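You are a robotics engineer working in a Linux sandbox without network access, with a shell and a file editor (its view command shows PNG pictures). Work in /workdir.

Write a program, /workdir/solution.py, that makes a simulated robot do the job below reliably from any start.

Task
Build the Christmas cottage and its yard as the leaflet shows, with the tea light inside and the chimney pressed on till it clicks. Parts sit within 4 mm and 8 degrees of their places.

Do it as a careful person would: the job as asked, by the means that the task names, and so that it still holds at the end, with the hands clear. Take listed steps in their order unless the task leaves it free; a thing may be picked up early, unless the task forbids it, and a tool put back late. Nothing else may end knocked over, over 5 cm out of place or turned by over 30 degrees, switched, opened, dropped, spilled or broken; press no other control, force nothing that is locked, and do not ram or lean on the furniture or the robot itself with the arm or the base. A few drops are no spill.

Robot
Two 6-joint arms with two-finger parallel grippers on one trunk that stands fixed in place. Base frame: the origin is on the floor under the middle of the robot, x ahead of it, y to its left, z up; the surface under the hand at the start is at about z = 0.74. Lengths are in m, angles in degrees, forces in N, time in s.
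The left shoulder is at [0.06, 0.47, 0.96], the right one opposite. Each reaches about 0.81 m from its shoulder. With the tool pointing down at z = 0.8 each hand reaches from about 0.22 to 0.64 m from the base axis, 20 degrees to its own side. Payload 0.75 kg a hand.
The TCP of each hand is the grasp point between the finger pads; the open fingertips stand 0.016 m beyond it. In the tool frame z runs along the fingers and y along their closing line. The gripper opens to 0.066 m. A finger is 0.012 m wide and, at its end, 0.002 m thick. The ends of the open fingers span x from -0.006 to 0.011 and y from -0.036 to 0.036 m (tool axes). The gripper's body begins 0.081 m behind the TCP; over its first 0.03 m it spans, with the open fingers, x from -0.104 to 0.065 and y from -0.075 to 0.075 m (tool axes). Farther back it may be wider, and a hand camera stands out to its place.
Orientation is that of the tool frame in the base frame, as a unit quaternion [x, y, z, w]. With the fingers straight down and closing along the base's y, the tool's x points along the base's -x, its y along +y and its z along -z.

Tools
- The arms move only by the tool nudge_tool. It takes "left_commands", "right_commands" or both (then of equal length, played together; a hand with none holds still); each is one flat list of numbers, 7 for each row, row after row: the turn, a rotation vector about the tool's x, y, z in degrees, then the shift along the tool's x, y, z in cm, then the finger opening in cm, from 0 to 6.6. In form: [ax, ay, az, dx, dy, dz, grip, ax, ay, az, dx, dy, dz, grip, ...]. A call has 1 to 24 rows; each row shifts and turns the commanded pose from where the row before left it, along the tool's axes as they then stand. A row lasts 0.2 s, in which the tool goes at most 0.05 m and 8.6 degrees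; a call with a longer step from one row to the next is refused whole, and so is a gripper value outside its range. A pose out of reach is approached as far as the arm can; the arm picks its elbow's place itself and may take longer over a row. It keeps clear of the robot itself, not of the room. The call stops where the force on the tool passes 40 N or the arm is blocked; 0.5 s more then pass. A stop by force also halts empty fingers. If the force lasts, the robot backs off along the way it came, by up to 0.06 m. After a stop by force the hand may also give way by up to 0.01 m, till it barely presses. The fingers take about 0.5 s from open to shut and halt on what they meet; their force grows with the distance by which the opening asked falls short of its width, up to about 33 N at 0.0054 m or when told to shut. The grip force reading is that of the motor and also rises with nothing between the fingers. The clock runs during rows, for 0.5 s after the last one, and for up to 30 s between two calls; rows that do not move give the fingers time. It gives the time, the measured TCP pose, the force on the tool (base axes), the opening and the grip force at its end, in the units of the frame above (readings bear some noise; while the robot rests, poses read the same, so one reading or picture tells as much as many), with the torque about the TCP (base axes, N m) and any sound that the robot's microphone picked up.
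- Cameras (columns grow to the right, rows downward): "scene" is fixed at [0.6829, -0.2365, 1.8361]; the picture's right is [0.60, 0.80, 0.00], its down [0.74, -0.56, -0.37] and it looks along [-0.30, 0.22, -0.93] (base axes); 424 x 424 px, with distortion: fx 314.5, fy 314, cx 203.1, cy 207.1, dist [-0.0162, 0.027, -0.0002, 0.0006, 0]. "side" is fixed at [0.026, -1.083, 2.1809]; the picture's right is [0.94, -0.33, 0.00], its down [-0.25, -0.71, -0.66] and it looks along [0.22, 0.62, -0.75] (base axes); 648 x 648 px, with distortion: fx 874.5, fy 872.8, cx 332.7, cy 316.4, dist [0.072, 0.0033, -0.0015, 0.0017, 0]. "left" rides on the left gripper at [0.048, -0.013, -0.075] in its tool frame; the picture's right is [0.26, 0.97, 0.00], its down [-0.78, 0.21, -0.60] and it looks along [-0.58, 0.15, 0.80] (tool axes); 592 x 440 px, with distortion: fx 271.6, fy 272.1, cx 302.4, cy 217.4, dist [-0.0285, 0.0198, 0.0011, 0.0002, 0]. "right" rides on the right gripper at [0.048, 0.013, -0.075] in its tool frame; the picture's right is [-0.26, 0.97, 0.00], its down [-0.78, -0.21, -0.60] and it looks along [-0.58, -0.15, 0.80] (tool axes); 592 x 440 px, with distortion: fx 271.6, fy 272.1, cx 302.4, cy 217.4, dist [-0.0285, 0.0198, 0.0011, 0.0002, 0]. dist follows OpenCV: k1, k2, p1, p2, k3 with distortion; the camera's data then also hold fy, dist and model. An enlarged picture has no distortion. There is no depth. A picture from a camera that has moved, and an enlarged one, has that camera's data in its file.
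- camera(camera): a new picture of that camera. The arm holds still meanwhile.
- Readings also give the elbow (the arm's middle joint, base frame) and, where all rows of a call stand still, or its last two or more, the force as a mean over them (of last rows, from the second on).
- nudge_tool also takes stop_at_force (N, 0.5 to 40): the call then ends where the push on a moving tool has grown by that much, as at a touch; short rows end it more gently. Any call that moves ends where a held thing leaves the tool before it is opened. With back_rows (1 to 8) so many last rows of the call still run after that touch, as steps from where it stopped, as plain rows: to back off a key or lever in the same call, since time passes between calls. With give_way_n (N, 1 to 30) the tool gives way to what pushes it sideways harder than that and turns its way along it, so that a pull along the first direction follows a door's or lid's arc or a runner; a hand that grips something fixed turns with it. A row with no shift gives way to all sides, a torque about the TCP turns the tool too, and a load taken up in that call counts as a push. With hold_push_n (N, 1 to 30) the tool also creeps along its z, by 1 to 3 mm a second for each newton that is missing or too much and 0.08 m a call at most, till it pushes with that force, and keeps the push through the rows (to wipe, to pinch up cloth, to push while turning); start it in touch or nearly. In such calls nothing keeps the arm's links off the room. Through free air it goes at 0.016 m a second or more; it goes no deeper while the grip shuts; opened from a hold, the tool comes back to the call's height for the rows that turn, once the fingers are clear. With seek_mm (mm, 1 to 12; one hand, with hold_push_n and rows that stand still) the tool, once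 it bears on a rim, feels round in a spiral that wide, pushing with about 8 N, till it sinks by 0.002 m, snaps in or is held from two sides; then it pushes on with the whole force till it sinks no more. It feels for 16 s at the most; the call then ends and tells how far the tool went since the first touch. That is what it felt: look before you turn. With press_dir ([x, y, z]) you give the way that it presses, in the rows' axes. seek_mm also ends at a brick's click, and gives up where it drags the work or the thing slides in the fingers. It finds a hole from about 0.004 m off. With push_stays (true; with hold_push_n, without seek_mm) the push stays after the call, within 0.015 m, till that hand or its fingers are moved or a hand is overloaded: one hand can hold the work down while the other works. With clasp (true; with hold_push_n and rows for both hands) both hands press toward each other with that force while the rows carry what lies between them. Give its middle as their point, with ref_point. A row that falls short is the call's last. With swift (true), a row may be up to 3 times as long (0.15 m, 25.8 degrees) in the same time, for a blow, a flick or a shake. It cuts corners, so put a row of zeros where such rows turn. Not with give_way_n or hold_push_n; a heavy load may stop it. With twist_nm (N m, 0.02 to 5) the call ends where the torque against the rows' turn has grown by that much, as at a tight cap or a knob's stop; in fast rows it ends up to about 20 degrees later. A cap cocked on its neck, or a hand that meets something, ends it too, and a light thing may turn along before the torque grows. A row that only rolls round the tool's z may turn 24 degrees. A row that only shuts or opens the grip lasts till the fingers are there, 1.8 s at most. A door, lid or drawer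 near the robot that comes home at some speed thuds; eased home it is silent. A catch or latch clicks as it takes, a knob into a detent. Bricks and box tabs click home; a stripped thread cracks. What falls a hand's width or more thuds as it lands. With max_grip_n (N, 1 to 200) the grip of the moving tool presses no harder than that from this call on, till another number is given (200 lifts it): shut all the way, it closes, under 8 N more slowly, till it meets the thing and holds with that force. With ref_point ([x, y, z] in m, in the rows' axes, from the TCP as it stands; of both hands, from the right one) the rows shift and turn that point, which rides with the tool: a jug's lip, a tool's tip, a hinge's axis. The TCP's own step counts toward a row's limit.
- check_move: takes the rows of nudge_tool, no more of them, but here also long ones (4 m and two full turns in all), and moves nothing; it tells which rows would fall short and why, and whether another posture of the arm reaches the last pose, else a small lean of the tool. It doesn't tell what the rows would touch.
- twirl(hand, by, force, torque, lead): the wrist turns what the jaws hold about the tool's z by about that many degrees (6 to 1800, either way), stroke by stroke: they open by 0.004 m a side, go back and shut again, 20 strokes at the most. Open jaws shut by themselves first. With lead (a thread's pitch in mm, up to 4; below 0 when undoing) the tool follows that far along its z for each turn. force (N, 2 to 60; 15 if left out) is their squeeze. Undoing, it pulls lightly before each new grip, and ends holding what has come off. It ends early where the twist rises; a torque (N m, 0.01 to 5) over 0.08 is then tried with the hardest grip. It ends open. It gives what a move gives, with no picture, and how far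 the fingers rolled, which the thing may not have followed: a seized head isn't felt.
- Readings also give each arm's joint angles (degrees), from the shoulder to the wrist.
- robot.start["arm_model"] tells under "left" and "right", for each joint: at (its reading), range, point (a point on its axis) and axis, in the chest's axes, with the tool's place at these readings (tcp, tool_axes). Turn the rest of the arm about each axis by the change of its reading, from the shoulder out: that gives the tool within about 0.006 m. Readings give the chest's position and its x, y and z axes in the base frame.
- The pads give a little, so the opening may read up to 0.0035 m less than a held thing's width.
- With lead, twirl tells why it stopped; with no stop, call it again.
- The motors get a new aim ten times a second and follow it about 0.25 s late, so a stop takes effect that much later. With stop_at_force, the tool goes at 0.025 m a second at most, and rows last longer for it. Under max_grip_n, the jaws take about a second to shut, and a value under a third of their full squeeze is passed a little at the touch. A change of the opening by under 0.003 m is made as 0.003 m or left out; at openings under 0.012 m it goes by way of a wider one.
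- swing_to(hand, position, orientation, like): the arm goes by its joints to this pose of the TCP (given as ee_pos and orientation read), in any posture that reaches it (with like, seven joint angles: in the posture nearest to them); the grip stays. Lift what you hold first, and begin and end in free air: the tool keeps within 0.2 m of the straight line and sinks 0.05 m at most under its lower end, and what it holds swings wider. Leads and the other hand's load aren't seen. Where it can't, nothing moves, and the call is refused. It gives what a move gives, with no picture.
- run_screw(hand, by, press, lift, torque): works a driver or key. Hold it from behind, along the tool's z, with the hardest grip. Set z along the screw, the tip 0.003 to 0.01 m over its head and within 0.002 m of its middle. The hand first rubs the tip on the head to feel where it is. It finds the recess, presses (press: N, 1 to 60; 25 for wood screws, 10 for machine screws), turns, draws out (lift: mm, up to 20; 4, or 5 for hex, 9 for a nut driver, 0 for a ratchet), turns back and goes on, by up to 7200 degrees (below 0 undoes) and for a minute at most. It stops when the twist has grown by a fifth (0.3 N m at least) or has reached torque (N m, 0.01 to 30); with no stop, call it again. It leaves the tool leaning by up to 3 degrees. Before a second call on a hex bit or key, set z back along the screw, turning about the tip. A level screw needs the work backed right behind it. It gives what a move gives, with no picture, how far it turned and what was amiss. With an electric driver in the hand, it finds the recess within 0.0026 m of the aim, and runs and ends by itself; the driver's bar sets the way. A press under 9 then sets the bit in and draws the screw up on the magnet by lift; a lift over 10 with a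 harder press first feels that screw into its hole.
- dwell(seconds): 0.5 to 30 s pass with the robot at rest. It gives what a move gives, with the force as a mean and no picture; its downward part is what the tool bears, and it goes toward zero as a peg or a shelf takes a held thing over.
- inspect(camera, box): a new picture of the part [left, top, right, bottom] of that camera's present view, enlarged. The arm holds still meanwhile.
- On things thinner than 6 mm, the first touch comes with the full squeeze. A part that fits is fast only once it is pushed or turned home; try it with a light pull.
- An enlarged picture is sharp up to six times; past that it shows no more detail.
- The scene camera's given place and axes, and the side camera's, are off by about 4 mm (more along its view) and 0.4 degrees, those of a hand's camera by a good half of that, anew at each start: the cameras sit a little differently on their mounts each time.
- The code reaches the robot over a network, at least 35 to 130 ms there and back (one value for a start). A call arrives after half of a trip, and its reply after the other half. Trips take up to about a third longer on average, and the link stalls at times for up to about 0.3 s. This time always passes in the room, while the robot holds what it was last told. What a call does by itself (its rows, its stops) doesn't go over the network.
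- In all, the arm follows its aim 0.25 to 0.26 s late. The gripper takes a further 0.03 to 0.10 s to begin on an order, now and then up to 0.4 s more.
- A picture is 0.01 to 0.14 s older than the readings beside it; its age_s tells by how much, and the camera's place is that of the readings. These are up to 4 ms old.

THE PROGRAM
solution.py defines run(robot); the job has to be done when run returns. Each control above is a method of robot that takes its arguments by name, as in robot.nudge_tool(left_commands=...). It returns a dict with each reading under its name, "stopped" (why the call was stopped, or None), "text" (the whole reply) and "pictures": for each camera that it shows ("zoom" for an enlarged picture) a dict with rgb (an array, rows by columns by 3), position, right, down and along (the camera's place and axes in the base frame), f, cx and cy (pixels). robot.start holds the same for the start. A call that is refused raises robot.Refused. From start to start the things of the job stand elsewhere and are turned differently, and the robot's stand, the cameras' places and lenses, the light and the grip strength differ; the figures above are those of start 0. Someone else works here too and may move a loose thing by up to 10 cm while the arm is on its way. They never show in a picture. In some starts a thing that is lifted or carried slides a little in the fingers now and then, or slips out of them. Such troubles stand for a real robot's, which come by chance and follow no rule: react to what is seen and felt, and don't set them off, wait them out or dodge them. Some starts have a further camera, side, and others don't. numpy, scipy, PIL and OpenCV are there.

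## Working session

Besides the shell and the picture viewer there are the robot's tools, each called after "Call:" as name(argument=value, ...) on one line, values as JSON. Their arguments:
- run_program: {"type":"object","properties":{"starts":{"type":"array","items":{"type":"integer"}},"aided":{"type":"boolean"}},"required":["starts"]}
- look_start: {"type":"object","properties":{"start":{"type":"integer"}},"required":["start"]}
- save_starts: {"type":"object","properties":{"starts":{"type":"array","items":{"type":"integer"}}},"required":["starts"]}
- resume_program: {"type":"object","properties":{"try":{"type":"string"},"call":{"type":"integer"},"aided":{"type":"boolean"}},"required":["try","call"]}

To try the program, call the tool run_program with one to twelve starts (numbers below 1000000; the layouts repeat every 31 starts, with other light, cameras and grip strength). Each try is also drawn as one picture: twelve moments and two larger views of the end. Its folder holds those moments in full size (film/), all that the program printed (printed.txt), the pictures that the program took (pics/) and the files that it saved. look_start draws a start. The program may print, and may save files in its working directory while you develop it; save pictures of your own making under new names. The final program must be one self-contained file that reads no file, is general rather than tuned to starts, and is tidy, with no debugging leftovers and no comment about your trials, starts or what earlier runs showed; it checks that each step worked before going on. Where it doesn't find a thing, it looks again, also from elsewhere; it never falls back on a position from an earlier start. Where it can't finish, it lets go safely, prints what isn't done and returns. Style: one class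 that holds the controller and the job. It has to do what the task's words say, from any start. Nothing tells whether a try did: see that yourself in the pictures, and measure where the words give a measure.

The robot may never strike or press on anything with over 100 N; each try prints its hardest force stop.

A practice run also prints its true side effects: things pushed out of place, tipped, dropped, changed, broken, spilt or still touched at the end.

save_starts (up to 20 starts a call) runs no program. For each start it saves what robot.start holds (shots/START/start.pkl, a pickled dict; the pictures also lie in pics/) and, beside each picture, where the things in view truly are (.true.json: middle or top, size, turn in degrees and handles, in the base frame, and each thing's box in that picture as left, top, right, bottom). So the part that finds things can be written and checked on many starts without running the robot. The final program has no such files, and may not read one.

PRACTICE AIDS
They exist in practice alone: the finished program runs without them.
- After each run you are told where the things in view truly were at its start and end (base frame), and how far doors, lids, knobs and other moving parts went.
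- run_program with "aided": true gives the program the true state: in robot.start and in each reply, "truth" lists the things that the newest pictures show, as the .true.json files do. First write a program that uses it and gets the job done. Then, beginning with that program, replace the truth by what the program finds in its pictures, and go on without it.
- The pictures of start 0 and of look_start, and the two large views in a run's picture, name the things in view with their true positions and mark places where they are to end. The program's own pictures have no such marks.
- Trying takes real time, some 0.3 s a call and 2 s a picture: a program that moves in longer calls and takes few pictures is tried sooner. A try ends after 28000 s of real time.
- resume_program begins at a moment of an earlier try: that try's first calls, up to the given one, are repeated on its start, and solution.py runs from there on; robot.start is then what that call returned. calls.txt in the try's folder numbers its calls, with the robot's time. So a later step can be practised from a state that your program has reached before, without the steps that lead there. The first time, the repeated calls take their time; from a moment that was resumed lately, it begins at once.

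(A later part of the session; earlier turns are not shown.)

```bash
cd /workdir; cat src/d_control.py
```

```text
# ---------------------------------------------------------------- the controller and the job

SAG = np.array([[0, 1.45, 0.45, 0, 0.1, 0], [0, 2, 1, 0, 0, 0]]) * DEG                  # at half a metre's reach, and per metre
PLAY = np.array([[0.16, 1.25, 0.4, 0.04, 0.15, 0.12], [0, 1.5, 0.3, 0, 0, 0]]) * DEG  # half the dead band, likewise
BREAKAWAY = np.array([0.15, 0.1, 0.3, 0.3, 0.4, 0.3]) * DEG                           # the step that takes up all the play
SCATTER = np.array([0.05, 0.17, 0.3, 0.1, 0.18, 0.1]) * DEG                           # of the lag, from move to move
STIFFNESS = np.array([43, 265, 227, 10, 37, 10])                                      # N m per radian
OFFSETS, STAND, LOCAL, MOUNT = (slice(start, start + 6) for start in range(0, 24, 6))
LOCAL_SPREAD = spread_of(1.0, 0.22)
ARM_SPREAD = linalg.block_diag(np.diag((np.array([1, 1, 1, 3, 2.5, 3]) * DEG) ** 2),
                               spread_of(5, 0.4), LOCAL_SPREAD, spread_of(2.5, 0.25))
ARM_DOUBT = 0.02 * ARM_SPREAD * (np.arange(24) < MOUNT.start)
SEATED = spread_of((0.6, 0.6, 0.3), (0.7, 0.7, 1.5))
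ROUGHLY = spread_of((12, 12, 0.4), (0.05, 0.05, 4))
WIDE, FULL_SQUEEZE = 0.066, 200
TABLE_TOP = 0.74
FINEST = 0.28 * MM                                            # the size of a pixel past which enlarging is of no use
PADS = np.array([3, 0, 8]) * MM                               # the middle of the pads, in the tool frame
TABLE_GRID = np.stack(np.meshgrid(np.arange(0.1, 1.0, 0.005), np.arange(-0.9, 0.9, 0.005), [TABLE_TOP]), -1)[:, :, 0]
OUTLOOKS = [(0.45, 0.28, 0.42, 55, 12), (0.38, 0.16, 0.32, 70, 40), (0.57, 0.2, 0.34, 58, 30),  # x, y, distance, angles
            (0.38, 0.45, 0.33, 70, 0), (0.62, 0.42, 0.35, 58, 0)]
BENCH = fixture(box("hand", (-300, 165), (-620, 620), (790, 836), False))             # on which the arms stand
NOWHERE = flat(0, 0, -5000)
HANDOVER_COST, STOPOVER_COST, MAKESHIFT_COST = 5, 5, 5
FLAT_FOOTED = ("tea light", "chimney", "roof")
PANELS = ("gable", "window wall", "door wall")
TRIES = 5
TOW_FORCE = 9
ATTITUDES = Rotation.from_quat(np.random.default_rng(0).normal(size=(3000, 4))).as_matrix()


def grip_pose(point, depth, spin, tilt):
    """The tool's pose with a point that far from its fingertips. A positive tilt lowers the hand's camera."""
    rotation = turn(Z * spin * DEG) @ turn(-Y * tilt * DEG) @ DOWN
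    return pose(rotation, point - rotation @ [PADS[0], 0, 0.017 - depth])


def swivelled(tool, angles):
    """The tool's pose turned about its pads, by a rotation vector in its own axes and in degrees."""
    return tool @ pose(turn(angles * DEG), PADS) @ pose(None, -PADS)


def eye_pose(arm, target, distance, elevation, azimuth):
    """The tool's pose from which its camera sees a target past the fingers."""
    sight = turn(Z * azimuth * DEG) @ turn(Y * elevation * DEG) @ X
    rotation = turn(Z * (azimuth - 15 * SIDE[arm.hand]) * DEG) @ turn(Y * (elevation - 68) * DEG) @ DOWN
    return pose(rotation, target - sight * distance - rotation @ arm.lens[:3, 3])


def part(kind, entry, holds, turns, spins=(0, 180), play=8, gentle=None, ends=()):
    """How a kind of part is handled, from millimetres and degrees.

    entry: how far over its seat it begins to go in; holds: where it may be taken, each as x, z, its width there,
    the distance from the fingertips and a cost; turns: in how many ways round it fits; spins: from which
    sides it can be taken; play: the room that is left to each open finger; gentle: by their numbers, the squeeze
    for holds that are frail, or on a cone that would be squeezed out; ends: holds from its top to its foot, for
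    when it lies, each as z, its length there and the distance from the fingertips.
    """
    tilts = [sign * tilt for tilt in (10, 20, 30, 38, 45, 52, 60, 75, 90, 105, 120, 135, 150) for sign in (1, -1)] + [0]
    ways = [(grip_pose(np.array([x, 0, z]) * MM, depth * MM, spin, tilt), width, cost + ((tilt - 15) / 35) ** 2, rank)
            for rank, (x, z, width, depth, cost) in enumerate(holds) for spin in ((0,) if turns > 4 else spins) for tilt in tilts]
    ways += [(pose(turn(X * side * DEG), Z * z * MM) @ grip_pose(Z * abs(tilt) / 14 * MM, depth * MM, spin, tilt), width, 5, len(holds))
             for z, width, depth in ends for spin in (0, 180)
             for side, tilt in ([(90, 0)] if turns > 4 else product((90, -90), (0, 20, -20, 40, -40)))]
    grips = [Record(pose=tool, width=width * MM, opening=min((width + 2 * play) * MM, WIDE), cost=cost, rank=rank,
                    squeeze=(gentle or {}).get(rank, FULL_SQUEEZE), lean=0)
             for tool, width, cost, rank in ways if gap(fingers(tool, (width + 4) * MM), [thing(kind, np.eye(4))], MM) > 0]
    return Record(kind=kind, entry=entry * MM, grips=sorted(grips, key=lambda grip: grip.cost), turns=turns, round=turns > 4)


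def altered(record, **changes):
    return Record(**{**vars(record), **changes})


PARTS = {handling.kind: handling for handling in (
    part("post", 15, [(0, 58, 18, 13, 0), (0, 25, 18, 3, 1)], 1, spins=(0, 90, 180, 270)),
    part("gable", 70, [(0, 88, 4, 13, 0), (-20, 68, 4, 9, 1), (20, 68, 4, 9, 1)], 2),
    part("window wall", 70, [(0, 60, 4, 13, 0), *[(x, 62, 4, 9, 1) for x in (-30, 30, -16, 16)]], 2),
    part("door wall", 70, [(0, 63, 4, 13, 0), *[(x, 62, 4, 9, 1) for x in (-30, 30, -16, 16)]], 2),
    part("roof", 12, [(0, 55, 14, 6, 0), (-35, 55, 14, 6, 1), (35, 55, 14, 6, 1)], 2),
    part("fence", 12, [(0, 23, 6, 13, 0), (-28, 25, 9, 9, 1), (28, 25, 9, 9, 1)], 2, ends=[(18, 32, 2)]),
    part("tea light", 5, [(0, 13.5, 38, 5, 0), (0, 9, 38, 9, 1)], 24, play=7, gentle={0: 12, 1: 12, 2: 12}, ends=[(9, 18, -7)]),
    part("chimney", 12, [(0, 28.5, 21, 7, 0), (0, 13, 17, 5, 1), (0, 6, 17, 5, 1)], 24, ends=[(15.5, 31, 4)]),
    part("green tree", 12, [(0, 20, 41, 7, 0), (0, 64, 25, 9, 0), (0, 88, 15, 8, 1.5), (0, 4, 22, 6, 2)], 24,
         play=9, gentle={1: 10, 2: 10}),
    part("red tree", 12, [(0, 20, 37, 7, 0), (0, 52, 25, 9, 0), (0, 71, 15, 8, 1.5), (0, 4, 22, 6, 2)], 24,
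         play=9, gentle={1: 8, 2: 8}),
    part("pink tree", 12, [(0, 20, 33, 7, 0), (0, 40, 25, 9, 0), (0, 58, 14, 6, 5), (0, 4, 22, 6, 2)], 24,
         play=9, gentle={1: 5, 2: 5}),
    part("snowman", 12, [(0, 39, 23, 10, 0), (0, 15, 32, 8, 1), (0, 52, 22, 8, 1)], 24),
    part("lamp", 12, [(0, 76, 19, 11, 0), (0, 7, 15, 5, 1), (0, 38, 5.4, 9, 1)], 24))}
BOARDS = ("base", "board", "rack")
STOCK = {
    "rack": [*[(f"post {index + 1}", "post", (x, -110)) for index, x in enumerate((98, 32, -34, -100))],
             ("gable 1", "gable", (-85, 10)), ("gable 2", "gable", (-85, 85)),
             ("door wall", "door wall", (-65, -50)), ("window wall", "window wall", (65, -50))],
    "board": [("snowman", "snowman", BOARD_HOLES["snowman"]), ("lamp", "lamp", BOARD_HOLES["lamp"]),
              ("fence 1", "fence", (75, -50)), ("fence 2", "fence", (75, -105))],
}
LOOSE = ("roof", "green tree", "pink tree", "red tree", "tea light", "chimney")
LEAFLET = [                                                   # picture by picture: each part, on what it goes, and where
    [(f"post {index + 1}", "base", flat(x, y, 0, 90 * index)) for index, (x, y) in enumerate(SOCKETS)],
    [("tea light", "base", flat(0, 35))],
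    [("gable 1", "base", flat(53, 35, 0, 90)), ("gable 2", "base", flat(-53, 35, 0, 90))],
    [("window wall", "base", flat(0, 72))],
    [("door wall", "base", flat(0, -2))],
    [("roof", "base", flat(0, 35, 62))],
    [("chimney", "roof", flat(0, 0, 60.5))],
    [(name, "base", flat(*YARD_HOLES[name])) for name in ("green tree", "pink tree", "red tree")],
    [(name, "base", flat(*YARD_HOLES[name])) for name in ("snowman", "lamp")],
    [("fence 1", "base", flat(-58, -86)), ("fence 2", "base", flat(58, -86))],
]
STEPS = sum(LEAFLET, [])


def stances(kind):
    """The ways in which a thing may rest: rotations, and for each how deep it sits in a hole."""
    if kind in BOARDS + ("roof",):
        ways = [(yaw, tilt, 0, 0) for yaw in range(0, 360, 10) for tilt in ((0, 12) if kind == "roof" else (0,))]
    else:
        spins, sink = ((0,) if PARTS[kind].round else (0, 90, 180, 270)), -SHAPES[kind].skin[:, 2].min()
        ways = [(yaw, tilt, spin, 0) for yaw in range(0, 360, 20) for tilt in (45, 90, 104, 135) for spin in spins]
        ways += [(yaw, tilt, 0, depth) for yaw in range(0, 360, 360 if PARTS[kind].round else 15)
                 for tilt, depth in ((0, 0), (0, sink), (180, 0))]
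    ways = np.array(ways, float)
    return Rotation.from_euler("ZXZ", ways[:, :3], degrees=True).as_matrix(), ways[:, 3]


def ways_round(frame, turns):
    """The poses that a part with that much symmetry can't be told from; a round one's first has its y axis level."""
    start = np.arctan2(frame[2, 1], frame[2, 0]) / DEG if turns > 4 else 0
    return [frame @ flat(0, 0, 0, start + 360 * index / turns) for index in range(turns)]


def tipping(first, second):
    """The twist from one pose to another, apart from any turn about their z axes."""
    return np.r_[second[:3, 3] - first[:3, 3], turn_of(tip_over(first[:3, 2], second[:3, 2]))]


def difference(kind, first, second):
    """The twist from one pose of a thing to another, apart from what its symmetry hides."""
    if kind in PARTS and PARTS[kind].round:
        return tipping(first, second)
    return min((twist_between(frame, second) for frame in ways_round(first, PARTS[kind].turns if kind in PARTS else 1)), key=norm)


def backed(tool, distance):
    return shifted(tool, -distance * tool[:3, 2])


def on_edge(item, rotation):
    """The pose of a thing that is turned like this and just touches the plane z = 0."""
    return pose(rotation, -Z * (item.shape.skin @ rotation[2]).min())


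class Trouble(Exception):
    """A step did not work."""


class Builder:
    """Keeps one joint estimate of the arms' errors and of all things' poses, and builds the kit by it."""

    def __init__(self, robot):
        self.robot, self.spread, self.things, self.fixed, self.arms = robot, np.zeros((0, 0)), {}, [], {}
        self.moment, self.clicked, self.rack_home = 0, False, None
        for hand in SIDE:
            self.arms[hand] = Record(hand=hand, slot=self.allot(ARM_SPREAD), error=np.zeros(24), joints=None, grip=WIDE, load=None)
        self.scene = Record(slot=self.allot(spread_of(6, 0.4)), error=np.zeros(6))
        self.read(robot.start)
        for hand, arm in self.arms.items():
            self.restart(arm)
            arm.lens = inverse(tool_at(hand, arm.joints)) @ view_of(robot.start["pictures"][hand]).pose

    # ------------------------------------------------------------ the estimate

    def allot(self, spread):
        start = len(self.spread)
        self.spread = linalg.block_diag(self.spread, spread)
        return slice(start, len(self.spread))

    def add(self, name, kind, frame, spread, parent=None):
        item = self.things[name] = thing(kind, frame, name)
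        item.slot, item.holder, item.sure, item.done, item.faults = self.allot(spread), None, parent is not None, False, []
        self.put(item, frame, spread, parent)
        return item

    def rebind(self, item, slopes, spread):
        """From now on the item's error is these slopes times the other errors, plus one of its own."""
        rows = slopes @ self.spread
        self.spread[item.slot], self.spread[:, item.slot] = rows, rows.T
        self.spread[item.slot, item.slot] = rows @ slopes.T + spread

    def put(self, item, frame, spread, parent=None):
        """Notes that the item stands there, as far as its parent stands where it is thought to."""
        self.rebind(item, self.slopes(parent, frame[:3, 3]), spread)
        item.pose, item.parent = frame, parent

    def loosen(self, item, spread):
        """Allows for a move of the item, and with it of all that stands on it."""
        slopes = np.zeros((len(self.spread), 6))
        for other in self.things.values():
            carrier = other
            while carrier and carrier is not item:
                carrier = carrier.parent
            if carrier:
                slopes[other.slot] = lever(other.pose[:3, 3] - item.pose[:3, 3])
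        self.spread += slopes @ spread @ slopes.T

    def slopes(self, body, point):
        """How the errors move a thing, an arm's tool or nothing, as a twist at that point."""
        result = np.zeros((6, len(self.spread)))
        if body is None:
            return result
        if hasattr(body, "hand"):
            _, points, axes = chain(body.hand, body.joints + body.error[OFFSETS])
            result[:, body.slot.start:body.slot.start + 18] = np.c_[
                np.c_[np.cross(axes, point - points), axes].T, lever(point - points[0]), lever(point - body.tool[:3, 3])]
            return result
        result = self.slopes(body.holder, point)
        if body.slot:
            result[:, body.slot] = lever(point - body.pose[:3, 3]) @ both(body.holder.tool[:3, :3] if body.holder else np.eye(3))
        return result

    def camera_slopes(self, shot, point):
        result = self.slopes(shot.arm, point)
        reach = lever(point - shot.views[0].pose[:3, 3])
        if shot.arm:
            result[:, shot.arm.slot.stop - 6:shot.arm.slot.stop] = reach @ both(shot.arm.tool[:3, :3])
        else:
            result[:, self.scene.slot] = reach
        return result

    def correct(self, slopes, expected, change, left):
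        """Takes in a measurement: it changed something that had covariance `expected`, and `left` remains."""
        gain = self.spread @ slopes.T @ np.linalg.inv(expected)
        self.spread -= gain @ (expected - left) @ gain.T
        self.spread = (self.spread + self.spread.T) / 2
        change = gain @ change
        for body in [*self.arms.values(), self.scene]:
            body.error = body.error + change[body.slot]
        for item in self.things.values():
            if not item.holder:
                item.pose = twisted(item.pose, change[item.slot])
            elif PARTS[item.kind].round or item.kind == "post":   # the flat pads tell a post's turn better than pictures do
                item.hold = twisted(item.hold, tipping(item.hold, twisted(item.hold, change[item.slot])))
            else:
                item.hold = twisted(item.hold, change[item.slot])
        self.refresh()

    def stand(self, arm):
        foot = pose(None, shoulder(arm.hand))
        return twisted(foot, arm.error[STAND]) @ inverse(foot)

    def true_tool(self, arm, joints):
        return twisted(self.stand(arm) @ tool_at(arm.hand, joints + arm.error[OFFSETS]), arm.error[LOCAL])

    def joints_to(self, arm, tool):
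        """What the joints read when the tool truly is there, or None where it can't be."""
        joints = joints_for(arm.hand, inverse(self.stand(arm)) @ twisted(tool, -arm.error[LOCAL]))
        return None if joints is None else joints - arm.error[OFFSETS]

    def refresh(self):
        for arm in self.arms.values():
            arm.tool = self.true_tool(arm, arm.joints)
            if arm.load:
                arm.load.pose = arm.tool @ arm.load.hold

    def note_joints(self, arm, reading):
        """Takes in a pose reading. What was known of the arm's local error fades as it moves on.

        Near full stretch, the wrist's errors may tell without those of the other joints, which elsewhere make up for them.
        """
        joints = joints_for(arm.hand, reading)
        if arm.joints is not None:
            bare = tool_at(arm.hand, joints + arm.error[OFFSETS] * [0, 0, 0, 1, 1, 1])
            stray = np.clip(1.5 - joints[2] / (30 * DEG), 0, 0.5) * (twist_between(self.true_tool(arm, joints), bare) + arm.error[LOCAL])
            keep = np.exp(-norm(joints - arm.joints) / 0.8)
            local = slice(arm.slot.start + LOCAL.start, arm.slot.start + LOCAL.stop)
            arm.error[LOCAL] *= keep
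            self.spread[local] *= keep
            self.spread[:, local] *= keep
            self.spread[local, local] += (1 - keep ** 2) * (LOCAL_SPREAD + np.outer(stray, stray))
        arm.joints = joints

    def read(self, reply):
        for hand, arm in self.arms.items():
            self.note_joints(arm, pose(Rotation.from_quat(reply[hand + "_orientation"]).as_matrix(), reply[hand + "_ee_pos"]))
            arm.opening = reply[hand + "_opening"]
        self.moment += 1
        self.clicked |= any(sound in reply["text"] for sound in ("snap", "click"))
        self.refresh()
        return reply

    def ask(self, control, arm=None, **arguments):
        """Calls one of the robot's controls; `arm` is the one that it moves, if any."""
        try:
            return control(**arguments)
        except self.robot.Refused as refusal:
            if arm:
                self.restart(arm)
            raise Trouble(f"the robot refused: {refusal}") from refusal

    # ------------------------------------------------------------ looking

    def shoot(self, camera, box=None):
        reply = self.ask(self.robot.inspect, camera=camera, box=box) if box else self.ask(self.robot.camera, camera=camera)
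        view = view_of(reply["pictures"]["zoom" if box else camera])
        shot = Record(camera=camera, arm=self.arms.get(camera), views=[view], given=view.pose, moment=self.moment)
        if shot.arm:
            self.note_joints(shot.arm, view.pose @ inverse(shot.arm.lens))
            self.refresh()
        return self.aimed(shot)

    def aimed(self, shot):
        """Gives the shot's views the camera's pose and the hands' poses as they are now thought to have been."""
        for view in shot.views:
            if not shot.arm:
                view.pose = twisted(shot.given, self.scene.error)
            if shot.moment == self.moment:
                view.hands = [piece for arm in self.arms.values() for piece in (
                    fingers(arm.tool, arm.opening) if arm is shot.arm else arm_things(arm.hand, arm.tool, arm.opening))]
                if shot.arm:
                    view.pose = shot.arm.tool @ twisted(shot.arm.lens, shot.arm.error[MOUNT])
        return shot

    def enlarge(self, shot, points):
        """Adds an enlarged picture of those points to the shot."""
        view = shot.views[0]
        pixels = np.clip(project(view, points), 0, view.size - 1)
        finest = FINEST * view.focal[0] / norm(points.mean(0) - view.pose[:3, 3])
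        size = view.size * np.clip(((np.ptp(pixels, axis=0) + 24) / view.size).max(), np.clip(finest, 1 / 6, 1), 1)
        corner = np.clip((pixels.min(0) + pixels.max(0) - size) / 2, 0, view.size - size)
        shot.views += self.shoot(shot.camera, [int(edge) for edge in (*corner, *(corner + size))]).views
        return self.aimed(shot)

    def others(self, *spared):
        """The room and all things but these."""
        return [item for item in [*self.things.values(), *self.fixed] if not any(item is other for other in spared)]

    def fit(self, shot, targets, others=None):
        """Finds the edges of some things in the shot, near where they are expected."""
        others, views = others or self.others(*targets), self.aimed(shot).views
        slopes = np.vstack([self.slopes(item, item.pose[:3, 3]) - self.camera_slopes(shot, item.pose[:3, 3])
                            for item in targets])
        expected = slopes @ self.spread @ slopes.T + np.kron(np.eye(len(targets)), spread_of(0.15, 0.1))
        start = search(views[0], others, targets, expected)
        start = align(views[:1], others, targets, expected, start, (7, 4)).change
        result = align(views, others, targets, expected, start, (5, 2.5) if len(views) > 1 else (2.5,))
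        return altered(result, slopes=slopes, expected=expected, share=(result.found + 4) / (result.seen + 4),
                       overall=(result.found.sum() + 15) / (result.seen.sum() + 20))

    def refit(self, shot, targets, result):
        """After a poor fit: tries with more doubt, and keeps that doubt if it gives a good one.

        Where two boards are amiss alike, the arm is to blame.
        """
        boards = sum(seen > 30 for item, seen in zip(targets, result.seen) if item.kind in BOARDS)
        for blame in (False, True)[:2 if shot.arm and boards > 1 else 1]:
            spread = self.spread.copy()
            self.doubt()
            if blame:
                self.spread[shot.arm.slot, shot.arm.slot] += 15 * ARM_DOUBT
            wider = self.fit(shot, targets)
            if wider.overall > max(result.overall + 0.1, 0.8):
                return wider
            self.spread = spread
        return result

    def observe(self, shot, targets, others=None):
        """Corrects the estimate by the things that show where expected; gives the share of their edges that is found.

        For an arm that is still little known, only a clear fit counts.
        """
        result, turns = self.fit(shot, targets, others), self.slopes(shot.arm, 0 * Z)[3:]
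        least = 0.78 if self.fixed and np.trace(turns @ self.spread @ turns.T) > (1.5 * DEG) ** 2 else 0
        if self.fixed and result.overall < 0.75:
            result = self.refit(shot, targets, result)
        shares, whole = {}, result.seen.sum()
        while True:
            shares.update({item.name: share for item, share, seen in zip(targets, result.share, result.seen) if seen >= 12})
            amiss = result.share < 0.48
            if not amiss.any() and result.found.sum() >= max(15, 0.35 * whole) and result.overall > least:
                self.correct(result.slopes, result.expected, result.change, result.spread)
                self.aimed(shot)
                return shares
            targets = [item for item, bad, seen in zip(targets, amiss, result.seen) if amiss.any() and seen and not bad]
            if not targets:
                return dict.fromkeys(shares, 0)
            result = self.fit(shot, targets, others)

    def observe_all(self, shots, targets=None):
        """Observes some things, or all whose poses are known, in each shot; gives each one's best share."""
        found = [self.observe(shot, targets or [item for item in self.things.values() if item.sure]) for shot in shots]
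        return {name: max(shares.get(name, 0) for shares in found) for name in set().union(*found)}

    def calibrate(self, arm):
        """Finds how the hand's camera sits, from the open fingertips in its picture."""
        shot = self.shoot(arm.hand)
        shot.moment, shot.views[0].hands = None, []
        tips = [thing(kind, arm.tool @ pose(None, side * Y * arm.opening / 2))
                for kind, side in (("fingertip", 1), ("other fingertip", -1))]
        for tip in tips:
            tip.holder, tip.slot = arm, None
        self.observe(shot, tips, [thing("backdrop", arm.tool)])

    # ------------------------------------------------------------ moving

    def send(self, arm, aims, rest=0, **options):
        """Plays one row for each of these joint aims, then some that stand still."""
        rows = []
        for joints in aims:
            step = inverse(arm.command) @ tool_at(arm.hand, joints)
            rows.append(np.round(np.r_[turn_of(step[:3, :3]) / DEG, step[:3, 3] * 100], 2))
            arm.command, arm.aim = arm.command @ pose(turn(rows[-1][:3] * DEG), rows[-1][3:] / 100), joints
        rows = [[*map(float, row), round(arm.grip * 100, 2)] for row in rows + [np.zeros(6)] * rest]
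        for start in range(0, len(rows), 24):
            options[arm.hand + "_commands"] = sum(rows[start:start + 24], [])
            reply = self.read(self.ask(self.robot.nudge_tool, arm, **options))
            if reply["stopped"]:
                self.restart(arm)
                break
        for other in self.arms.values():
            if other.load and other.opening < 1 * MM:
                item = self.unload(other, spread_of(20, 20))
                item.faults.append(item.grip.rank)
                item.sure, item.pose = False, pose(item.pose[:3, :3], [*item.pose[:2, 3], TABLE_TOP])
                raise Trouble(f"the {item.name} slipped out of the fingers")
        return reply

    def unload(self, arm, spread, parent=None):
        item = arm.load
        item.holder = arm.load = None
        self.put(item, item.pose, spread, parent)
        return item

    def restart(self, arm):
        """At the start and after a stop, the robot's command is about where the tool is."""
        arm.aim, arm.command = arm.joints, tool_at(arm.hand, arm.joints)
        arm.bias, arm.doubt, arm.synced = np.zeros(6), np.full(6, DEG ** 2), False

    def swing(self, arm, goal):
        """Takes the arm through free air to a pose, after which the robot's command is exactly known."""
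        joints = joints_for(arm.hand, goal)
        self.read(self.ask(self.robot.swing_to, arm, hand=arm.hand, like=np.insert(joints / DEG, 2, 0).tolist(),
                           position=goal[:3, 3].tolist(), orientation=Rotation.from_matrix(goal[:3, :3]).as_quat().tolist()))
        arm.aim, arm.command, arm.bias, arm.synced = joints, goal, np.zeros(6), True

    def follow(self, arm, path, pace=0.035, rest=1, free=True, **options):
        """Takes the joints' readings along a path, making up for their sag and play; in free air it learns the rest."""
        aims, aim, last, first = [], arm.aim, arm.joints, arm.joints
        for joints in path:
            reach = [1, norm((chain(arm.hand, joints)[1][4] - shoulder(arm.hand))[:2]) - 0.5]
            way = np.clip((joints - last) / BREAKAWAY, -1, 1)
            goal = joints - arm.bias - reach @ SAG + way * (reach @ PLAY)
            step = twist_between(tool_at(arm.hand, aim), tool_at(arm.hand, goal))
            count = int(max(norm(step[:3]) / pace, norm(step[3:]) / (7 * DEG), norm(goal - aim) / (12 * DEG))) + 1
            aims += [aim + (goal - aim) * (index + 1) / count for index in range(count)]
            aim, last = goal, joints
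        reply = self.send(arm, aims, rest, **options)
        if free and not reply["stopped"]:
            arm.doubt += (0.2 * SCATTER) ** 2 + 4 * SCATTER ** 2 * min(norm(last - first), 1)
            gain = arm.doubt / (arm.doubt + SCATTER ** 2 + ((1 - np.abs(way)) * (reach @ PLAY)) ** 2)
            arm.bias, arm.doubt = arm.bias + gain * (arm.joints - last), arm.doubt * (1 - gain)
        return reply

    def line(self, arm, start, goal, pace=0.03):
        """The joints' readings along a straight line of the tool."""
        step = twist_between(start, goal)
        count = int(max(norm(step[:3]) / pace, norm(step[3:]) / (6.5 * DEG))) + 1
        path = [self.joints_to(arm, between(start, goal, index / count)) for index in range(count + 1)]
        if any(joints is None for joints in path) or np.abs(np.diff(path, axis=0)).max() > 60 * DEG:
            raise Trouble("a place is out of reach")
        return path[1:]

    def move(self, arm, goal, pace=0.03, **options):
        return self.follow(arm, self.line(arm, arm.tool, goal, pace), pace * 1.15, **options)

    def press(self, arm, start, force, shift):
        """Bears down with about that force more than at the aim `start` with a shift, and with none sideways."""
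        tool, points, axes = chain(arm.hand, arm.joints)
        start = start + np.linalg.solve(np.c_[np.cross(axes, tool[:3, 3] - points), axes].T, np.r_[shift, 0 * Z])
        goal = start - force * np.cross(axes, carry(tool, PADS) - points)[:, 2] / STIFFNESS
        count = int(norm(twist_between(arm.command, tool_at(arm.hand, goal))[:3]) / 0.005) + 1
        return self.send(arm, [arm.aim + (goal - arm.aim) * (index + 1) / count for index in range(count)], 1)

    def set_grip(self, arm, opening, **options):
        arm.grip = float(np.clip(opening, 0, WIDE))
        return self.send(arm, [], 3, **options)
```

```bash
cd /workdir; cat src/g_handle.py
```

```text
    # ------------------------------------------------------------ handling a part

    def confirm(self, arms, focus, close=None):
        """Looks, and gives up the step if a thing of the focus is not where it should be."""
        for name in self.look(arms, focus, close):
            if not self.things[name].holder:
                self.things[name].sure = False
            raise Trouble(f"the {name} is not where it was expected")

    def close_on(self, arm, item, grip):
        """Shuts the fingers on a part, which they centre between them."""
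        middle = pose(None, PADS)
        off = twist_between(middle, inverse(arm.tool) @ item.pose @ grip.pose @ middle) * [1, 0, 1, 0, 1, 0]
        self.set_grip(arm, 0, max_grip_n=grip.squeeze)
        self.log("closed", item.name, arm.opening * 1e3, grip.width * 1e3, off * U)
        if not max(grip.width - 0.009, 0.0012) < arm.opening < grip.width + 0.006 + 0.012 * abs(grip.lean) * DEG:
            item.faults.append(grip.rank)
            self.set_grip(arm, grip.opening)
            return False
        if item.holder:
            item.holder.load = None
        item.hold, item.holder, item.grip, item.parent = twisted(middle, off) @ inverse(grip.pose @ middle), arm, grip, None
        arm.load, item.done = item, False
        self.refresh()
        self.rebind(item, self.slopes(None, 0 * Z), spread_of(0.2, 0.5))
        self.unsettle(item, 1.2)
        return True

    def reach_for(self, item, link, back=Z):
        """Takes the open fingers round a part, from above or from another direction; while in doubt, it looks again."""
        arm, within = link.arm, link.grip.pose
        arm.grip, item.pose = link.opening, link.frame
        try:
            self.travel(arm, shifted(item.pose @ within, 0.045 * back), room=[item.pose @ within])
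        except Trouble:
            item.faults.append(link.grip.rank)
            raise
        self.confirm([arm], [item.parent, item] if item.parent else [item], skin_of(item))
        for distance, pace in ((0.016, 0.015), (0.006, 0.01), (0, 0.006)):
            self.move(arm, shifted(item.pose @ within, distance * back), pace)
            apart = (self.slopes(item, arm.tool[:3, 3]) - self.slopes(arm, arm.tool[:3, 3]))[:3]
            if np.trace(apart @ self.spread @ apart.T) > (2 * MM) ** 2:
                self.log("AGAIN", np.sqrt(np.trace(apart @ self.spread @ apart.T)) * 1e3, arm.joints / DEG)
                self.look([arm], [], skin_of(item))
        self.settle(arm, item.pose @ within, 1.8 * MM, 2)

    def take(self, item, link, back=Z):
        """Grips a part and lifts it."""
        arm, parent = link.arm, item.parent
        self.reach_for(item, link, back)
        if parent:
            self.unsettle(parent, 2)
        if not self.close_on(arm, item, altered(link.grip, opening=link.opening)):
            item.sure = False
            raise Trouble(f"the fingers missed the {item.name}")
        self.move(arm, shifted(arm.tool, 0.02 * Z), pace=0.008, rest=0, free=False)
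        housed = parent is self.things["base"]
        self.move(arm, shifted(arm.tool, max(0.025, housed * PARTS[item.kind].entry) * Z), pace=0.015, rest=2)
        if link.grip.lean:                                    # the fingers may or may not have pressed the part straight
            item.hold = inverse(swivelled(inverse(item.hold), -X * link.grip.lean / 2))
            self.refresh()
            self.unsettle(item, 4)
            self.look([arm], [item], skin_of(item))
            self.log("FETCH", item.name, link.grip.lean, twist_between(np.eye(4), inverse(item.grip.pose) @ inverse(item.hold)) * U, arm.opening * 1e3)

    def scoop(self, item):
        """Takes a fallen wall by an edge under which a finger has room; it comes straight between the fingers as they rise."""
        body, up, obstacles = item.shape.solids[0], Y * np.sign(item.pose[2, 1]), self.others()
        opening, best = 0.03, Record(cost=np.inf)

        def edge_grip(point, inward, side, lean, offset):
            rotation = turn(np.cross(up, inward) * lean * DEG) @ np.c_[np.cross(side * up, inward), side * up, inward]
            return pose(rotation, point - rotation @ [PADS[0], -side * offset, 0.007])

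        for plane in body.planes[np.abs(body.planes[:, 1]) < 0.5]:
            ends = body.corners[(body.corners @ plane[:3] + plane[3] > -0.1 * MM) & (body.corners @ up < 0)]
            for share, side, lean, arm in product((0.2, 0.35, 0.5, 0.65, 0.8), (1, -1), range(0, 56, 5), self.arms.values()):
                edge = ([share, 1 - share] @ ends, -plane[:3], side)
                tool = item.pose @ edge_grip(*edge, lean, opening / 2 - 0.003)
                cost = self.strain(arm, backed(tool, 0.045), tool, shifted(tool, 0.09 * Z))
                cost += (lean / 25) ** 2 + 2 * abs(share - 0.5) - plane[2]
                stages = (arm_things(arm.hand, backed(tool, back), opening) for back in (0, 0.02, 0.045))
                if cost < best.cost and all(gap(pieces[:2], obstacles, MM) >= MM and gap(pieces[2:], obstacles, 0.008) >= 0.008
                                            for pieces in stages):
                    best = Record(cost=cost, arm=arm, frame=item.pose, opening=opening, straight=edge_grip(*edge, 0, 0.002),
                                  grip=Record(pose=inverse(item.pose) @ tool, width=0.01, rank=-1, squeeze=FULL_SQUEEZE, lean=0))
        if best.cost == np.inf:
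            raise Trouble(f"no finger gets under the {item.name}")
        self.log("SCOOP", best.arm.hand, best.cost, best.straight[:3, 3] * 1e3, (item.pose @ best.grip.pose)[:3, 2], item.pose[:3, 1])
        self.take(item, best, -(item.pose @ best.grip.pose)[:3, 2])
        item.hold, item.grip = inverse(best.straight), altered(PARTS[item.kind].grips[0], rank=-1)
        self.move(best.arm, shifted(best.arm.tool, 0.045 * Z), pace=0.015, rest=2)
        self.unsettle(item, 3)
        self.look([best.arm], [item], skin_of(item))

    def hand_over(self, item, meeting):
        """Passes the held part to the other hand."""
        giver, taker, opening = item.holder, self.partner(item.holder), item.grip.opening
        item.hold, taker.grip = meeting.hold, meeting.grip.opening
        self.travel(giver, meeting.frame @ inverse(item.hold))
        if not self.route(taker, backed(meeting.frame @ meeting.grip.pose, 0.06), 0.012):  # it is trapped behind the giver
            self.withdraw(giver)
            self.withdraw(taker)
            self.travel(giver, meeting.frame @ inverse(item.hold))
        self.travel(taker, backed(item.pose @ meeting.grip.pose, 0.06), alone=True)
        self.unsettle(item, 2)
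        self.confirm([giver, taker], [item], skin_of(item))
        self.move(taker, backed(item.pose @ meeting.grip.pose, 0.025), pace=0.015)
        self.look([taker], [item])
        self.move(taker, backed(item.pose @ meeting.grip.pose, 0.008), pace=0.01)
        self.move(taker, item.pose @ meeting.grip.pose, pace=0.006)
        self.settle(taker, item.pose @ meeting.grip.pose, 1.5 * MM, 3)
        passed = self.close_on(taker, item, meeting.grip)
        if passed:
            self.set_grip(giver, opening)
        leaving = giver if passed else taker
        self.move(leaving, backed(leaving.tool, 0.06), pace=0.015, rest=2)
        if not passed:
            raise Trouble(f"the other hand missed the {item.name}")
        self.confirm([giver, taker], [item], skin_of(item))

    def fit_in(self, item, parent, link):
        """Sets the held part into its seat and lets it go. The other hand watches."""
        arm, helper, entry = item.holder, self.partner(item.holder), PARTS[item.kind].entry
        spot, base = inverse(parent.pose) @ link.frame, self.things["base"]
        bearers = [base, parent] if parent.name == "roof" else [parent]
        feet = item.shape.skin[item.shape.skin[:, 2] < item.shape.skin[:, 2].min() + MM]
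        wide = np.ptp(feet[:, 0]) > 0.05 and item.kind not in FLAT_FOOTED

        def over(height, aside=0 * Z):
            return shifted(parent.pose @ spot, height * Z + aside) @ inverse(item.hold)

        def error():
            return twist_between(parent.pose @ spot, item.pose)

        def entered():
            heights = (carry(item.pose, feet) - carry(parent.pose @ spot, feet))[:, 2]
            return error()[2] < max(entry - 0.0035, 0.0025) and (item.kind in FLAT_FOOTED or heights.max() < entry - 0.002)

        def look(close=False, size=0):
            mouth = carry(shifted(parent.pose @ spot, entry * Z), item.shape.skin[item.shape.skin[:, 2] < 0.02])
            for bearer in bearers:
                self.unsettle(bearer, min(size, 0.7))
            self.unsettle(item, size)
            self.confirm(watchers, bearers + [item], np.vstack([mouth, skin_of(item)]) if close else None)

        self.travel(arm, over(entry + 0.03), room=[over(0)])
        busy = [piece for height in (0, entry + 0.03) for piece in arm_things(arm.hand, over(height), link.opening)]
        views = self.viewpoints(helper, [moved(item, shifted(link.frame, height * Z)) for height in (entry, 0)],
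                                link.frame[:3, 3] + (entry + feet[0, 2]) * Z, 0.2, over(0)[:3, 1], busy)
        watchers = [helper, arm] if self.watch_from(views, alone=True) else [arm]
        look(size=2)
        link = self.easiest(arm, item, [parent.pose @ spot], self.held_grip(item), entry + 0.01, np.inf)
        if not link:
            raise Trouble(f"the {item.name} sits badly in the fingers")
        drift = 0 * Z
        for attempt in range(12):
            closing = unit(arm.tool[:3, 1] * [1, 1, 0])
            aside = np.sqrt(max(attempt - 2, 0)) * MM * (1.2 * np.cos(2.4 * attempt) * np.cross(Z, closing)
                                                         + 0.7 * np.sin(2.4 * attempt) * closing)
            self.move(arm, over(entry + 0.013), pace=0.01, rest=2)
            if attempt % 4 == 0:
                look(close=True)
            for height in (0.008, 0.003):
                self.move(arm, over(entry + height, aside - drift), pace=0.005)
            self.log("hover", error() * U)
            self.move(arm, over(entry - 0.0015, aside - drift), pace=0.003, free=False)
            self.log("touch", error() * U)
            drift += 0.25 * (error()[:3] - aside) * [1, 1, 0]
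            self.press(arm, arm.aim, 4, -0.5 * MM * Z)
            self.log("press", error() * U, 4)
            depth = (entry - error()[2]) / MM
            if (1.8 < depth < 4.5 if wide else depth > 1.2 and not entered()) and norm(error()[:2]) < 1.8 * MM + norm(aside):
                self.press(arm, arm.aim, 2.5, -2.5 * MM * Z)
                self.log("press", error() * U, 10)
            sunk = entered()
            if sunk and wide:
                look(size=1.5)
                self.log("level", error() * U)
            if entered() and self.lower(arm, over, error, look) or self.fast(item):
                break
            self.move(arm, shifted(arm.tool, (entry + 0.02 - error()[2]) * Z), pace=0.008, rest=0, free=False)
            if sunk or attempt % 4 == 1:
                look(size=1)
        else:
            raise Trouble(f"the {item.name} doesn't go in")
        self.let_go(arm, link.opening, parent)
        for bearer in bearers:
            self.unsettle(bearer, 1)
        self.confirm(watchers, bearers + [item], skin_of(item))
        self.log("RESULT", item.name, error() * U)

    def lower(self, arm, over, error, look):
        """Lowers a part that has begun to go in; tells whether it got down to its seat."""
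        kind = PARTS[arm.load.kind]
        jams, enough = 0, (0.0015, 0.004, 0.005) if kind.round else (0.0015, 0.002, kind.entry / 4)
        while jams < 3:
            height = error()[2] - 0.012 if error()[2] > 0.016 else -0.002 - 0.0015 * jams
            self.move(arm, over(height), pace=0.006, free=False)
            self.log("lower", height * 1e3, error() * U)
            if height < 0 or error()[2] > height + 0.004:
                look(size=0.7)
                self.log("lowered", error() * U)
                if error()[2] < enough[jams]:
                    return True
                if norm(error()[3:]) > 5 * DEG and not kind.round:
                    break
                jams += 1
        return False

    def fast(self, item):
        """Whether this is the chimney, and it has clicked onto the roof."""
        return self.clicked and item is self.things["chimney"]

    def press_home(self, item, roof):
        """Presses the chimney down with the shut fingers, ever harder, till it is heard to click."""
        top, roof.done = item.shape.skin[:, 2].max(), False
        grips = [Record(pose=grip_pose(Z * (top + 0.006), 0, 0, tilt), width=0, opening=0.006) for tilt in (0, 15, -15, 30, -30, 45, -45)]
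        links = [self.easiest(arm, item, ways_round(item.pose, 24), grip, 0.04) for arm in self.arms.values() for grip in grips]
        if not any(links):
            raise Trouble(f"the {item.name} can't be pressed")
        link = min(filter(None, links), key=lambda link: link.cost - 40 * (link.frame @ link.grip.pose)[2, 2] ** 2)
        arm, within = link.arm, inverse(item.pose) @ link.frame @ link.grip.pose
        arm.grip = 0.04
        self.travel(arm, shifted(item.pose @ within, 0.035 * Z), room=[item.pose @ within])
        self.confirm([arm], [self.things["base"], item], skin_of(item))
        arm.grip = 0.004
        for height in (0.01, 0, -0.007):
            self.move(arm, shifted(item.pose @ within, height * Z), pace=0.006, free=height >= 0)
        start, shift = arm.aim, 0 * Z
        for force in (5, 10, 15, 20, 25, 29):
            shift += (item.pose @ within - arm.tool)[:3, 3] * [1, 1, 0]
            reply = self.press(arm, start, force, shift)
            self.log("home", force, (inverse(item.pose) @ arm.tool @ inverse(within))[:3, 3] * 1e3, reply[arm.hand + "_ft_force"])
            if self.clicked or reply["stopped"] or carry(arm.tool, 0.017 * Z)[2] < item.pose[2, 3] + top - 0.01:
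                break
        self.press(arm, start, 0, 0 * Z)
        arm.grip = 0.04
        self.move(arm, shifted(item.pose @ within, 0.035 * Z), pace=0.012, rest=2, free=False)
        self.check_roof(arm)

    def check_roof(self, arm):
        """Looks where the base, the roof and the chimney are, after the hand has been at them."""
        focus = [self.things[name] for name in ("base", "roof", "chimney")]
        for item in focus:
            self.unsettle(item, 1.5)
        self.confirm([arm], focus, skin_of(focus[1]))
        self.log("HOME", difference("roof", focus[0].pose @ flat(0, 35, 62), focus[1].pose) * U, difference("chimney", focus[1].pose @ flat(0, 0, 60.5), focus[2].pose) * U)

    def slide_roof(self, roof, base, spot):
        """Slides the roof back along its ridge, by the chimney that is fast on it."""
        chimney = self.things["chimney"]
        plan = self.plan_for(chimney, chimney.pose)
        if not plan:
            raise Trouble("the roof can't be set straight")
        arm = plan.start.arm
        self.reach_for(chimney, plan.start)
        shift = (base.pose @ spot - roof.pose)[:3, 3] * [1, 1, 0]
        off = (chimney.pose @ plan.start.grip.pose - arm.tool)[:3, 3] @ arm.tool[:3, 1]
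        goal = shifted(arm.tool, shift + off * arm.tool[:3, 1] + MM * Z)
        self.set_grip(arm, 0, max_grip_n=10)
        self.move(arm, goal, pace=0.004)
        self.settle(arm, goal, 0.8 * MM, 3)
        self.log("SLIDE", shift * 1e3, twist_between(goal, arm.tool) * U)
        self.relocate(roof, shifted(roof.pose, shift), SEATED, base)
        self.set_grip(arm, plan.start.opening)
        self.move(arm, shifted(arm.tool, 0.045 * Z), pace=0.012, rest=2)
        self.check_roof(arm)

    def set_down(self, item, link):
        """Puts the held part down on level ground, and sees how it comes to rest."""
        arm = item.holder
        self.travel(arm, shifted(link.frame, 0.04 * Z) @ inverse(item.hold), room=[link.frame @ inverse(item.hold)])
        self.unsettle(item, 2)
        self.look([arm], [item], skin_of(item))
        for height in (0.012, -0.001):
            self.move(arm, shifted(link.frame, height * Z) @ inverse(item.hold), pace=0.006, free=height > 0)
        self.let_go(arm, link.opening)
        item.sure = not self.look([arm], [item], skin_of(item)) and link.frame[2, 2] > 0.999
        self.locate(item)

    def release(self, arm):
        """Lowers the held part where it is, till it or the hand is about to touch something, and lets it go."""
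        tool = arm.tool
        while gap(self.bulk(arm, tool), self.obstacles(arm), 0.003) >= 0.003 and self.strain(arm, tool) < np.inf:
            tool = shifted(tool, -0.003 * Z)
        self.move(arm, tool, pace=0.01)
        self.let_go(arm, arm.load.grip.opening)

    def let_go(self, arm, opening, parent=None):
        """Opens the fingers and draws them up, clear of the part."""
        item = self.unload(arm, spread_of(1.5, 2), parent)
        self.set_grip(arm, opening)
        rise = skin_of(item)[:, 2].max() - carry(arm.tool, PADS)[2] + 0.025
        self.move(arm, shifted(arm.tool, min(rise, 0.04) * Z), pace=0.012, rest=2)
```

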